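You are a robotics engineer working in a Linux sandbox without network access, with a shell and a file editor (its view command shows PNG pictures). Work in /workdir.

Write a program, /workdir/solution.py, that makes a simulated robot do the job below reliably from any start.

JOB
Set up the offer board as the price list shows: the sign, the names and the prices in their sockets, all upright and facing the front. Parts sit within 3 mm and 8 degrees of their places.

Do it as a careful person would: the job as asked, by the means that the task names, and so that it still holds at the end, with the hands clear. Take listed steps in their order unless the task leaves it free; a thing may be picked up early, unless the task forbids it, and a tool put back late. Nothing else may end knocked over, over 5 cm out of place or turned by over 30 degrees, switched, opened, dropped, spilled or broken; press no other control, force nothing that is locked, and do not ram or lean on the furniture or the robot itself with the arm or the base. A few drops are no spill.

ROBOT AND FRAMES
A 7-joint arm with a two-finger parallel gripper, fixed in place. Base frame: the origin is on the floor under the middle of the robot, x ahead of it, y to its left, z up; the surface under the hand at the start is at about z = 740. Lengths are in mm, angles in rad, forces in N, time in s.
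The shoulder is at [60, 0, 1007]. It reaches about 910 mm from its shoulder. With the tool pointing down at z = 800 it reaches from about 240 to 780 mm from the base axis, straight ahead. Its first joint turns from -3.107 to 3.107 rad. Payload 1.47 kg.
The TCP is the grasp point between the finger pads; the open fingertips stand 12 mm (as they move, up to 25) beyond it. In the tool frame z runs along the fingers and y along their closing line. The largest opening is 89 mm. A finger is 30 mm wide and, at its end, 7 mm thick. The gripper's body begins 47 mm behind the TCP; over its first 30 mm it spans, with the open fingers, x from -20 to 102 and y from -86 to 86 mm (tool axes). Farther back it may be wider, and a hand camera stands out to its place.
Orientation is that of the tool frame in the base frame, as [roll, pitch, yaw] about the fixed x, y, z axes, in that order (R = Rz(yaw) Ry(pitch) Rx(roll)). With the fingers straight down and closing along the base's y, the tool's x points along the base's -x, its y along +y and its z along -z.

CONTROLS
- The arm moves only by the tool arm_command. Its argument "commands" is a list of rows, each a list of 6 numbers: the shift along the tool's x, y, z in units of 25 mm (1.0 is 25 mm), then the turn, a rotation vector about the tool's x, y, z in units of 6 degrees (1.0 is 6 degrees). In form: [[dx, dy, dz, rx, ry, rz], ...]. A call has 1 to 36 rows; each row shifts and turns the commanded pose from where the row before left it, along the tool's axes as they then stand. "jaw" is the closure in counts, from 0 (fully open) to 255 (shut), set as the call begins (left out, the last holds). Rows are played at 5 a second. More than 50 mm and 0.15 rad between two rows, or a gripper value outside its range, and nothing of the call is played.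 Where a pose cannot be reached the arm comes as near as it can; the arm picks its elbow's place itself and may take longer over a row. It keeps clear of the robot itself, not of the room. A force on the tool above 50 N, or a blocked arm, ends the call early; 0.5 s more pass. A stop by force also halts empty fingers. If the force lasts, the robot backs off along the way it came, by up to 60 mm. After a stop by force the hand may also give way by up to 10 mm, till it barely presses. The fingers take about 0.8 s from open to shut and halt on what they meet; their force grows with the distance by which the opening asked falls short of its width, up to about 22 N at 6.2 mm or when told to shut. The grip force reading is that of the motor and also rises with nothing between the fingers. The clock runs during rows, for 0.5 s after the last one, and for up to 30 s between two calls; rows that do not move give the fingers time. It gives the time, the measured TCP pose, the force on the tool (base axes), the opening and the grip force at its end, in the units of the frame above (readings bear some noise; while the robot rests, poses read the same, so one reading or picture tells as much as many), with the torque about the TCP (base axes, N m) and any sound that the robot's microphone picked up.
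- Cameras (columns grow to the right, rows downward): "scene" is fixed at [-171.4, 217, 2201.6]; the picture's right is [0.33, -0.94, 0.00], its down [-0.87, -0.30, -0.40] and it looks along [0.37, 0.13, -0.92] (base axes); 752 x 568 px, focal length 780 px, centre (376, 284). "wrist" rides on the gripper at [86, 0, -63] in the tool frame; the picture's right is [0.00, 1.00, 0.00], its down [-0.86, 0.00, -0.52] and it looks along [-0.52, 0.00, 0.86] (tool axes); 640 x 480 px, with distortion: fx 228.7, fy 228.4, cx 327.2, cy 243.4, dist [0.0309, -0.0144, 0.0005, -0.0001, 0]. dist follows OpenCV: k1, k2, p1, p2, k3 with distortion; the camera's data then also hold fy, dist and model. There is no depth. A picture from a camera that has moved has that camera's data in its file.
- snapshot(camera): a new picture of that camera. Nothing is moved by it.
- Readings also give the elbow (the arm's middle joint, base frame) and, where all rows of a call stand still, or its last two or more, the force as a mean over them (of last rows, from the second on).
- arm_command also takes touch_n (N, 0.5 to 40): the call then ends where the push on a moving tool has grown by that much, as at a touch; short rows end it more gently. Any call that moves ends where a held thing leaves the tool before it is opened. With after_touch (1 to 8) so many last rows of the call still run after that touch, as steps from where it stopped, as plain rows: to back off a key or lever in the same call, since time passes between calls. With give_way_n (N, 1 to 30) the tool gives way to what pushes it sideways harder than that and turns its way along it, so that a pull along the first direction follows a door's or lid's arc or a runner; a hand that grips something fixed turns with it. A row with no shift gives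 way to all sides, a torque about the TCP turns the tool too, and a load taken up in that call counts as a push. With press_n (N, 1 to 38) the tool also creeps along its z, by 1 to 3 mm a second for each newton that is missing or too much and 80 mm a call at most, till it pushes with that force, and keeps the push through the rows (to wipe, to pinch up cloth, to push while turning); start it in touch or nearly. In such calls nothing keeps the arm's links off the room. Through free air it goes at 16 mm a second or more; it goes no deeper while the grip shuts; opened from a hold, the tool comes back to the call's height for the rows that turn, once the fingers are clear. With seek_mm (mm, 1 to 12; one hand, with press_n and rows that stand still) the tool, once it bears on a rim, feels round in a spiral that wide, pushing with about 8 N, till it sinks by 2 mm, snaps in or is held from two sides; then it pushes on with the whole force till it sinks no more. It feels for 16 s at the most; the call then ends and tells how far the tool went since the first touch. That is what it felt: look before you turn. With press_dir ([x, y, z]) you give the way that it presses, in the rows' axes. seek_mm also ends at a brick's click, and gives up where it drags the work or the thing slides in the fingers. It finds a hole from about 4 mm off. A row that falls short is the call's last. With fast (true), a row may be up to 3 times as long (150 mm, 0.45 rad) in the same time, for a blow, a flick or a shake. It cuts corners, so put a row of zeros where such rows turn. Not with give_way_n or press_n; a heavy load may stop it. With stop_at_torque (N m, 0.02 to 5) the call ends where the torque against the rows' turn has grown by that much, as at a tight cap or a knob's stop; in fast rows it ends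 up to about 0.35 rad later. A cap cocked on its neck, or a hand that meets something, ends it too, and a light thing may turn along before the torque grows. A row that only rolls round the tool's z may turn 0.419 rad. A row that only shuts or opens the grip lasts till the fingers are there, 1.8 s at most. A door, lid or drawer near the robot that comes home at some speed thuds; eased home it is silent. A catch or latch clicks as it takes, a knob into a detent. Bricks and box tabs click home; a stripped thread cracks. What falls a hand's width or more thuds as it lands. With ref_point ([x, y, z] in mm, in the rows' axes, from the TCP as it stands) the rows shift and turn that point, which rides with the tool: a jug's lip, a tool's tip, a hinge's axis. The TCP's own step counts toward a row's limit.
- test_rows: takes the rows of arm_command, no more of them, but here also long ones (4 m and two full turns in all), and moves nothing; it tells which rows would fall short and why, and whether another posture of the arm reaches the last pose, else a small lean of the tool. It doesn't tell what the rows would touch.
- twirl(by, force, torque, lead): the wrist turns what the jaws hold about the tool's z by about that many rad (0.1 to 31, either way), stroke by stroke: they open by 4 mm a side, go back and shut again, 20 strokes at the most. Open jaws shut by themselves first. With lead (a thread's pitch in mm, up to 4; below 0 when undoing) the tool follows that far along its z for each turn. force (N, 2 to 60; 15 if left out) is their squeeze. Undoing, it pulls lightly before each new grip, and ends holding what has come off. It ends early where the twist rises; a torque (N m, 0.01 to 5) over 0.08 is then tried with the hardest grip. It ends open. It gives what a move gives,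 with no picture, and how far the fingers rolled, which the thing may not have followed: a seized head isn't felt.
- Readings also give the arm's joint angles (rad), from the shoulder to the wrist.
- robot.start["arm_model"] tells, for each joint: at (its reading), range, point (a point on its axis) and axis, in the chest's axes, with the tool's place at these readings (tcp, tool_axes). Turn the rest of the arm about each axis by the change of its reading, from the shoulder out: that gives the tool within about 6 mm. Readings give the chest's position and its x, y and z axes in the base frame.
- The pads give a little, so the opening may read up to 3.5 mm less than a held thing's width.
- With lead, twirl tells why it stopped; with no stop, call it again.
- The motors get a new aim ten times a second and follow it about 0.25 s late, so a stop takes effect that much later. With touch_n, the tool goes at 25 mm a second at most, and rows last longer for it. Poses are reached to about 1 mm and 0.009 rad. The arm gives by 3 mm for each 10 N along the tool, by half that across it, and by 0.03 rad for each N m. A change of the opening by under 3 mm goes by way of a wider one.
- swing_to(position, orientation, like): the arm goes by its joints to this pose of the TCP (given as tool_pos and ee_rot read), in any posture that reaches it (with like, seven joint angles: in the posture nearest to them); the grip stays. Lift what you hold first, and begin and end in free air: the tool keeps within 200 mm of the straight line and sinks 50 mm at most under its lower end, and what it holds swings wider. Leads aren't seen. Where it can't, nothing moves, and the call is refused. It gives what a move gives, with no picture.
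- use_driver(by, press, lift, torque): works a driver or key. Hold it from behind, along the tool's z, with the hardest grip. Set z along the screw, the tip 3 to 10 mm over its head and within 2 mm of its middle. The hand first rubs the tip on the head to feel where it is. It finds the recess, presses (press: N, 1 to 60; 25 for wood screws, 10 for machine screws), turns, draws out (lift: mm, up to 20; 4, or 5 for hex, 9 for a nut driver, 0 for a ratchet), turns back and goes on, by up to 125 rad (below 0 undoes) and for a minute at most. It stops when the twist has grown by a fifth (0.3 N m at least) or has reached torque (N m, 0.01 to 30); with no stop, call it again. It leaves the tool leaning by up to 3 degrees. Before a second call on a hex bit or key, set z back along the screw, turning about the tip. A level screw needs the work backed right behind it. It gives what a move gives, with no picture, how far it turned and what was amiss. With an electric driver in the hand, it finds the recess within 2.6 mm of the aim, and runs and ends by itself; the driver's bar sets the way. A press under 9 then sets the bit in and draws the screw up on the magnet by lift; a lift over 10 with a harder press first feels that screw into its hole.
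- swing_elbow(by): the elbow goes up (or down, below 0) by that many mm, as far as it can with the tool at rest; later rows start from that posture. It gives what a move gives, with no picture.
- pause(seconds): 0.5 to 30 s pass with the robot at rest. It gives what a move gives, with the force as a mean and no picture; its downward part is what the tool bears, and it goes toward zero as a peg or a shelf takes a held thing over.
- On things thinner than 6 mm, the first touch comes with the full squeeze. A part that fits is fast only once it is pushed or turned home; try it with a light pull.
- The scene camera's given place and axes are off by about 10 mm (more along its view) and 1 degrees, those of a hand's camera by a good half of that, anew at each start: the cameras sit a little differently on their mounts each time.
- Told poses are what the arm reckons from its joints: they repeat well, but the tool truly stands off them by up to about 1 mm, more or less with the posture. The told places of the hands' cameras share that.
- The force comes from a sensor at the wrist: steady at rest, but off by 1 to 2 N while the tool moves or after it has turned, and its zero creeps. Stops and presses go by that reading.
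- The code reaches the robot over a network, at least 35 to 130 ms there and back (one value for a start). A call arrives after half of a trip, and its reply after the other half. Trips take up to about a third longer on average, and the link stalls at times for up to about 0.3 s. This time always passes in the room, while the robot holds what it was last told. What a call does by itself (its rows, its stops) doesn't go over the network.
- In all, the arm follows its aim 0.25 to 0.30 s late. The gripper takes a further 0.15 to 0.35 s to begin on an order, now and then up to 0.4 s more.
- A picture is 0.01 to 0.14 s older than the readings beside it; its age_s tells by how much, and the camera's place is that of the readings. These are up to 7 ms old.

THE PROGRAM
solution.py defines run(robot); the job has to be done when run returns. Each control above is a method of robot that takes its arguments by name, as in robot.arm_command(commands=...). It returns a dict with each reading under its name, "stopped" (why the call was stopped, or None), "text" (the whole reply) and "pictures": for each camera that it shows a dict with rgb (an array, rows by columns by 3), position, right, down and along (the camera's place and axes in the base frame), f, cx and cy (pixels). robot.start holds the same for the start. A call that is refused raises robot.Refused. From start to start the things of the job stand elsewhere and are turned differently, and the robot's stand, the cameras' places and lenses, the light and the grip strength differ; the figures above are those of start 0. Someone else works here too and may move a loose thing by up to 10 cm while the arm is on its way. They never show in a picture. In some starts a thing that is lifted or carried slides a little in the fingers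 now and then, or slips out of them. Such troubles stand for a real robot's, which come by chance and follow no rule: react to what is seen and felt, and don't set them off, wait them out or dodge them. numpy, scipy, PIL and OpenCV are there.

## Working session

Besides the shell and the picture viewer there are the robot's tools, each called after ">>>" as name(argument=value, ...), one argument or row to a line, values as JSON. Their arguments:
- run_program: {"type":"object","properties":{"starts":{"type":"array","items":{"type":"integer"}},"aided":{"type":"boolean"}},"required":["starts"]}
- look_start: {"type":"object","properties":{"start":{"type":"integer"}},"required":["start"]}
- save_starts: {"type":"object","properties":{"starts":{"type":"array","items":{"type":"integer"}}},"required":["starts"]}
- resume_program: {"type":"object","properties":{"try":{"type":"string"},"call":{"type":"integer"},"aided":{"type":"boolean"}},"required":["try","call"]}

Start 0 reads:
time: 0.0
tool_pos: [445.7, 237.3, 1037.7]
ee_rot: [-3.142, 0.0, 3.141]
ft_force: [0.0, 0.0, 0.0]
torque: [0.0, 0.0, 0.0]
grip_width: 88.8
finger_force: 0.1
joint angles: [0.552, -0.089, 0.0, 1.937, 0.0, 1.293, -2.59]
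elbow: [82.0, 14.1, 1303.9]
chest position: [0.0, -0.1, 1007.0]
chest axes: [[1.0, 0.0, 0.0], [0.0, 1.0, 0.0], [0.0, 0.0, 1.0]]
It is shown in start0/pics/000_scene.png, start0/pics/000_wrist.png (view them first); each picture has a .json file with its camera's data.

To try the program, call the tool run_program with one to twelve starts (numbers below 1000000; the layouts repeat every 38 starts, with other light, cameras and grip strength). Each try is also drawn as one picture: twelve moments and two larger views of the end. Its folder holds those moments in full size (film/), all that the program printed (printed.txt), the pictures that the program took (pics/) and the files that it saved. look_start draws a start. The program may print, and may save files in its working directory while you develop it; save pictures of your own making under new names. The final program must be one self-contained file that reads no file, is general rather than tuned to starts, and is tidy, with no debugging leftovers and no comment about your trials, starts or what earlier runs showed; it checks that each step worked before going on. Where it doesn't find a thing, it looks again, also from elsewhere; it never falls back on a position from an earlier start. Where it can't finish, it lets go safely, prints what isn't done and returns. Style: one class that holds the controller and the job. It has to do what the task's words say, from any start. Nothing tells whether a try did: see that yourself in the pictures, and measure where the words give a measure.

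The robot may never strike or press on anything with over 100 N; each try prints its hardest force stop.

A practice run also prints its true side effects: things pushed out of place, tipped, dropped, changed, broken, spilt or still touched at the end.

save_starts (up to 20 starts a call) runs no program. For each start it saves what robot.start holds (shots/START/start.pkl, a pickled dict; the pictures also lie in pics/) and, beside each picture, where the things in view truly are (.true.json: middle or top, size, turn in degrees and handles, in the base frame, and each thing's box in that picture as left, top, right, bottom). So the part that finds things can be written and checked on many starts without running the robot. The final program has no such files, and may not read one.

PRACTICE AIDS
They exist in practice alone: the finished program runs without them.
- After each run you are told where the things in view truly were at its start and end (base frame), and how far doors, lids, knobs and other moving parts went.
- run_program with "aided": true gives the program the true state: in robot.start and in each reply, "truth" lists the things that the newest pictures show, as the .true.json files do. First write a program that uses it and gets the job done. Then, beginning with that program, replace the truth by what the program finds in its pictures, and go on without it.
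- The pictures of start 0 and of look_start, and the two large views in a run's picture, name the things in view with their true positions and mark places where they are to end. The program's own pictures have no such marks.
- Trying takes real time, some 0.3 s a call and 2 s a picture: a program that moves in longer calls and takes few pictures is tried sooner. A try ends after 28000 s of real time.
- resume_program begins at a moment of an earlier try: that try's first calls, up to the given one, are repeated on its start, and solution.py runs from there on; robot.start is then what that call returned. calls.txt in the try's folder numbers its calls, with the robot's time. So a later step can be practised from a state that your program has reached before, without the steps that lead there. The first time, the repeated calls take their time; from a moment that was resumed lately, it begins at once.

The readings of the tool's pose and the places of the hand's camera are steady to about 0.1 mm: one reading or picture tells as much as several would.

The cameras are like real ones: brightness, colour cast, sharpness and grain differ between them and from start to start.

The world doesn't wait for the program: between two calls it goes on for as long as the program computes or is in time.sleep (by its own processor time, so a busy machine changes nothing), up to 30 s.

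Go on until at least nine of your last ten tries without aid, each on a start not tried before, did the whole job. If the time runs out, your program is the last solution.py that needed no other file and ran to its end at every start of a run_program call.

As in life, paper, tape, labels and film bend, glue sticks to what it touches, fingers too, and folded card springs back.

```bash
cd /workdir; ls -laR . | head -50; cat start0/pics/*.json
```

```text
.:
total 16
drwxr-xr-x  4 agent agent 4096 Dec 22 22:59 .
drwxr-xr-x 22 root  root  4096 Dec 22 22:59 ..
drwxr-xr-x  2 agent agent 4096 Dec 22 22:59 pics
drwxr-xr-x  3 agent agent 4096 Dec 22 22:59 start0

./pics:
total 8
drwxr-xr-x 2 agent agent 4096 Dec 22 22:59 .
drwxr-xr-x 4 agent agent 4096 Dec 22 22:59 ..

./start0:
total 12
drwxr-xr-x 3 agent agent 4096 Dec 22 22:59 .
drwxr-xr-x 4 agent agent 4096 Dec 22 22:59 ..
drwxr-xr-x 2 agent agent 4096 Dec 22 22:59 pics

./start0/pics:
total 1048
drwxr-xr-x 2 agent agent   4096 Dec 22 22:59 .
drwxr-xr-x 3 agent agent   4096 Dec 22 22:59 ..
-rw-r--r-- 1 agent agent    196 Jan  1  1970 000_scene.json
-rw-r--r-- 1 agent agent 676876 Jan  1  1970 000_scene.png
-rw-r--r-- 1 agent agent    271 Jan  1  1970 000_wrist.json
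-rw-r--r-- 1 agent agent 373092 Jan  1  1970 000_wrist.png
{"position": [-171.4, 217.0, 2201.6], "right": [0.3288, -0.9444, 0.0], "down": [-0.8673, -0.302, -0.3958], "along": [0.3738, 0.1301, -0.9183], "f": 780.3, "cx": 376.0, "cy": 284.0, "age_s": 0.128}{"position": [358.8, 237.0, 1100.9], "right": [0.001, 1.0, -0.0006], "down": [0.8563, -0.0006, 0.5165], "along": [0.5165, -0.001, -0.8563], "f": 228.7, "cx": 327.2, "cy": 243.4, "fy": 228.4, "dist": [0.0309, -0.0144, 0.0005, -0.0001, 0], "model": "radial", "age_s": 0.11}
```

View /workdir/start0/pics/000_scene.png

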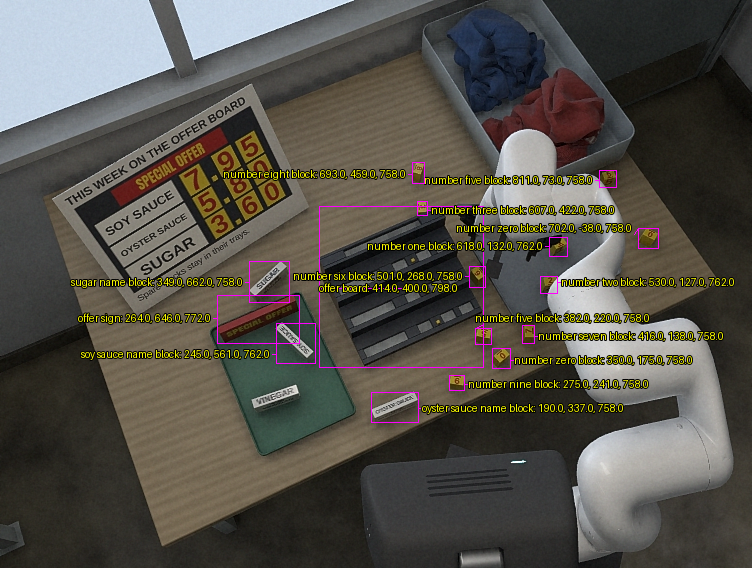

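View /workdir/start0/pics/000_wrist.png

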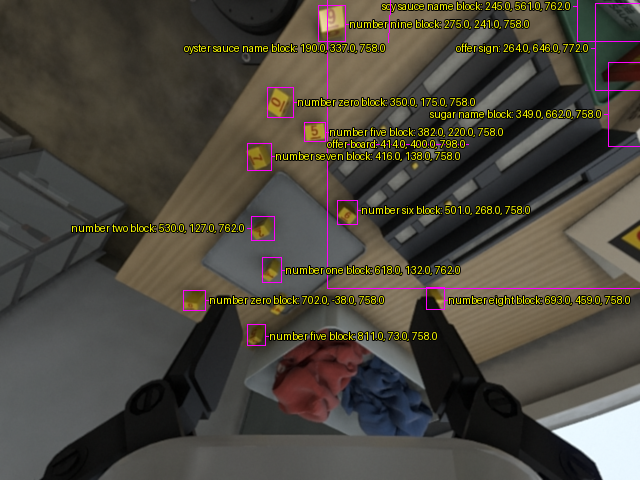

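>>> save_starts(
  starts=[0,1,2,3,4,5,6,7,8,9,10,11,12,13,14,15,16,17,18,19],
)

```text
shots/0: start.pkl, pics/000_scene.true.json, pics/000_wrist.true.json
shots/1: start.pkl, pics/000_scene.true.json, pics/000_wrist.true.json
shots/2: start.pkl, pics/000_scene.true.json, pics/000_wrist.true.json
shots/3: start.pkl, pics/000_scene.true.json, pics/000_wrist.true.json
shots/4: start.pkl, pics/000_scene.true.json, pics/000_wrist.true.json
shots/5: start.pkl, pics/000_scene.true.json, pics/000_wrist.true.json
shots/6: start.pkl, pics/000_scene.true.json, pics/000_wrist.true.json
shots/7: start.pkl, pics/000_scene.true.json, pics/000_wrist.true.json
shots/8: start.pkl, pics/000_scene.true.json, pics/000_wrist.true.json
shots/9: start.pkl, pics/000_scene.true.json, pics/000_wrist.true.json
shots/10: start.pkl, pics/000_scene.true.json, pics/000_wrist.true.json
shots/11: start.pkl, pics/000_scene.true.json, pics/000_wrist.true.json
shots/12: start.pkl, pics/000_scene.true.json, pics/000_wrist.true.json
shots/13: start.pkl, pics/000_scene.true.json, pics/000_wrist.true.json
shots/14: start.pkl, pics/000_scene.true.json, pics/000_wrist.true.json
shots/15: start.pkl, pics/000_scene.true.json, pics/000_wrist.true.json
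shots/16: start.pkl, pics/000_scene.true.json, pics/000_wrist.true.json
shots/17: start.pkl, pics/000_scene.true.json, pics/000_wrist.true.json
shots/18: start.pkl, pics/000_scene.true.json, pics/000_wrist.true.json
shots/19: start.pkl, pics/000_scene.true.json, pics/000_wrist.true.json
```

```bash
cd /workdir; nproc; free -g; python3 -V; python3 -c "
import numpy, scipy, PIL, cv2
print(numpy.__version__, scipy.__version__, PIL.__version__, cv2.__version__)"; pip list 2>/dev/null; fc-list | head -50; ls -R shots | head -30
```

```text
2
               total        used        free      shared  buff/cache   available
Mem:               3           0           3           0           0           3
Swap:              0           0           0
Python 3.13.15
2.3.5 1.16.1 12.3.0 4.12.0
shots:
0
1
10
11
12
13
14
15
16
17
18
19
2
3
4
5
6
7
8
9

shots/0:
pics
start.pkl

shots/0/pics:
000_scene.json
000_scene.png
000_scene.true.jsonbash: fc-list: command not found
```

>>> save_starts(
  starts=[20,21,22,23,24,25,26,27,28,29,30,31,32,33,34,35,36,37],
)

```text
shots/20: start.pkl, pics/000_scene.true.json, pics/000_wrist.true.json
shots/21: start.pkl, pics/000_scene.true.json, pics/000_wrist.true.json
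shots/22: start.pkl, pics/000_scene.true.json, pics/000_wrist.true.json
shots/23: start.pkl, pics/000_scene.true.json, pics/000_wrist.true.json
shots/24: start.pkl, pics/000_scene.true.json, pics/000_wrist.true.json
shots/25: start.pkl, pics/000_scene.true.json, pics/000_wrist.true.json
shots/26: start.pkl, pics/000_scene.true.json, pics/000_wrist.true.json
shots/27: start.pkl, pics/000_scene.true.json, pics/000_wrist.true.json
shots/28: start.pkl, pics/000_scene.true.json, pics/000_wrist.true.json
shots/29: start.pkl, pics/000_scene.true.json, pics/000_wrist.true.json
shots/30: start.pkl, pics/000_scene.true.json, pics/000_wrist.true.json
shots/31: start.pkl, pics/000_scene.true.json, pics/000_wrist.true.json
shots/32: start.pkl, pics/000_scene.true.json, pics/000_wrist.true.json
shots/33: start.pkl, pics/000_scene.true.json, pics/000_wrist.true.json
shots/34: start.pkl, pics/000_scene.true.json, pics/000_wrist.true.json
shots/35: start.pkl, pics/000_scene.true.json, pics/000_wrist.true.json
shots/36: start.pkl, pics/000_scene.true.json, pics/000_wrist.true.json
shots/37: start.pkl, pics/000_scene.true.json, pics/000_wrist.true.json
```

View /workdir/shots/0/pics/000_scene.png

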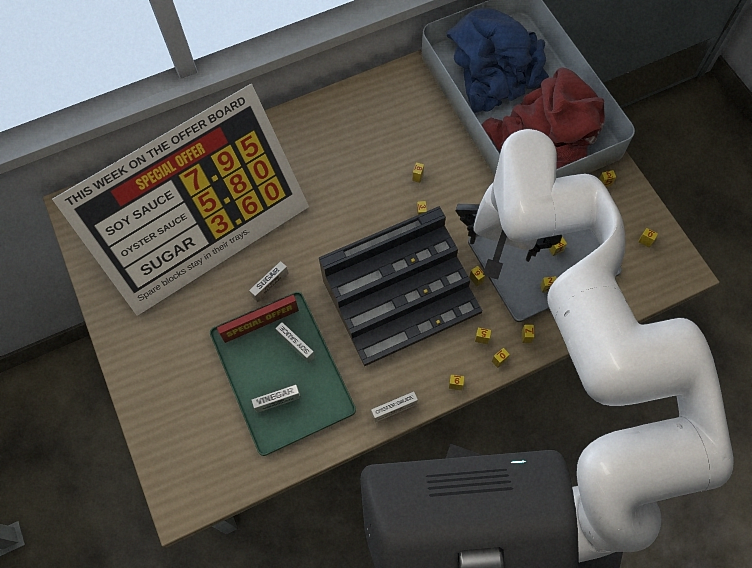

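```bash
cd /workdir; mkdir -p tmp; cat > mosaic.py <<'E'
import sys, cv2, numpy as np
def mosaic(files, out, cols=2, scale=1.0, labels=None):
    ims=[cv2.imread(f) if isinstance(f,str) else f for f in files]
    ims=[cv2.resize(i,None,fx=scale,fy=scale,interpolation=cv2.INTER_CUBIC if scale>1 else cv2.INTER_AREA) for i in ims]
    h=max(i.shape[0] for i in ims); w=max(i.shape[1] for i in ims)
    rows=(len(ims)+cols-1)//cols
    M=np.zeros((rows*h,cols*w,3),np.uint8)
    for k,i in enumerate(ims):
        if i.ndim==2: i=cv2.cvtColor(i,cv2.COLOR_GRAY2BGR)
        M[k//cols*h:k//cols*h+i.shape[0],k%cols*w:k%cols*w+i.shape[1]]=i
        if labels: cv2.putText(M,str(labels[k]),(k%cols*w+3,k//cols*h+16),0,0.55,(0,255,0),2)
    cv2.imwrite(out,M)
if __name__=='__main__':
    mosaic(sys.argv[4:],sys.argv[1],int(sys.argv[2]),float(sys.argv[3]))
E
python3 -c "
from mosaic import *
for a in range(0,38,6):
    r=range(a+1,min(a+7,38))
    if len(r): mosaic([f'shots/{i}/pics/000_scene.png' for i in r],f'tmp/m{a}.png',3,0.88,list(r))
"
```

```text
(no output)
```

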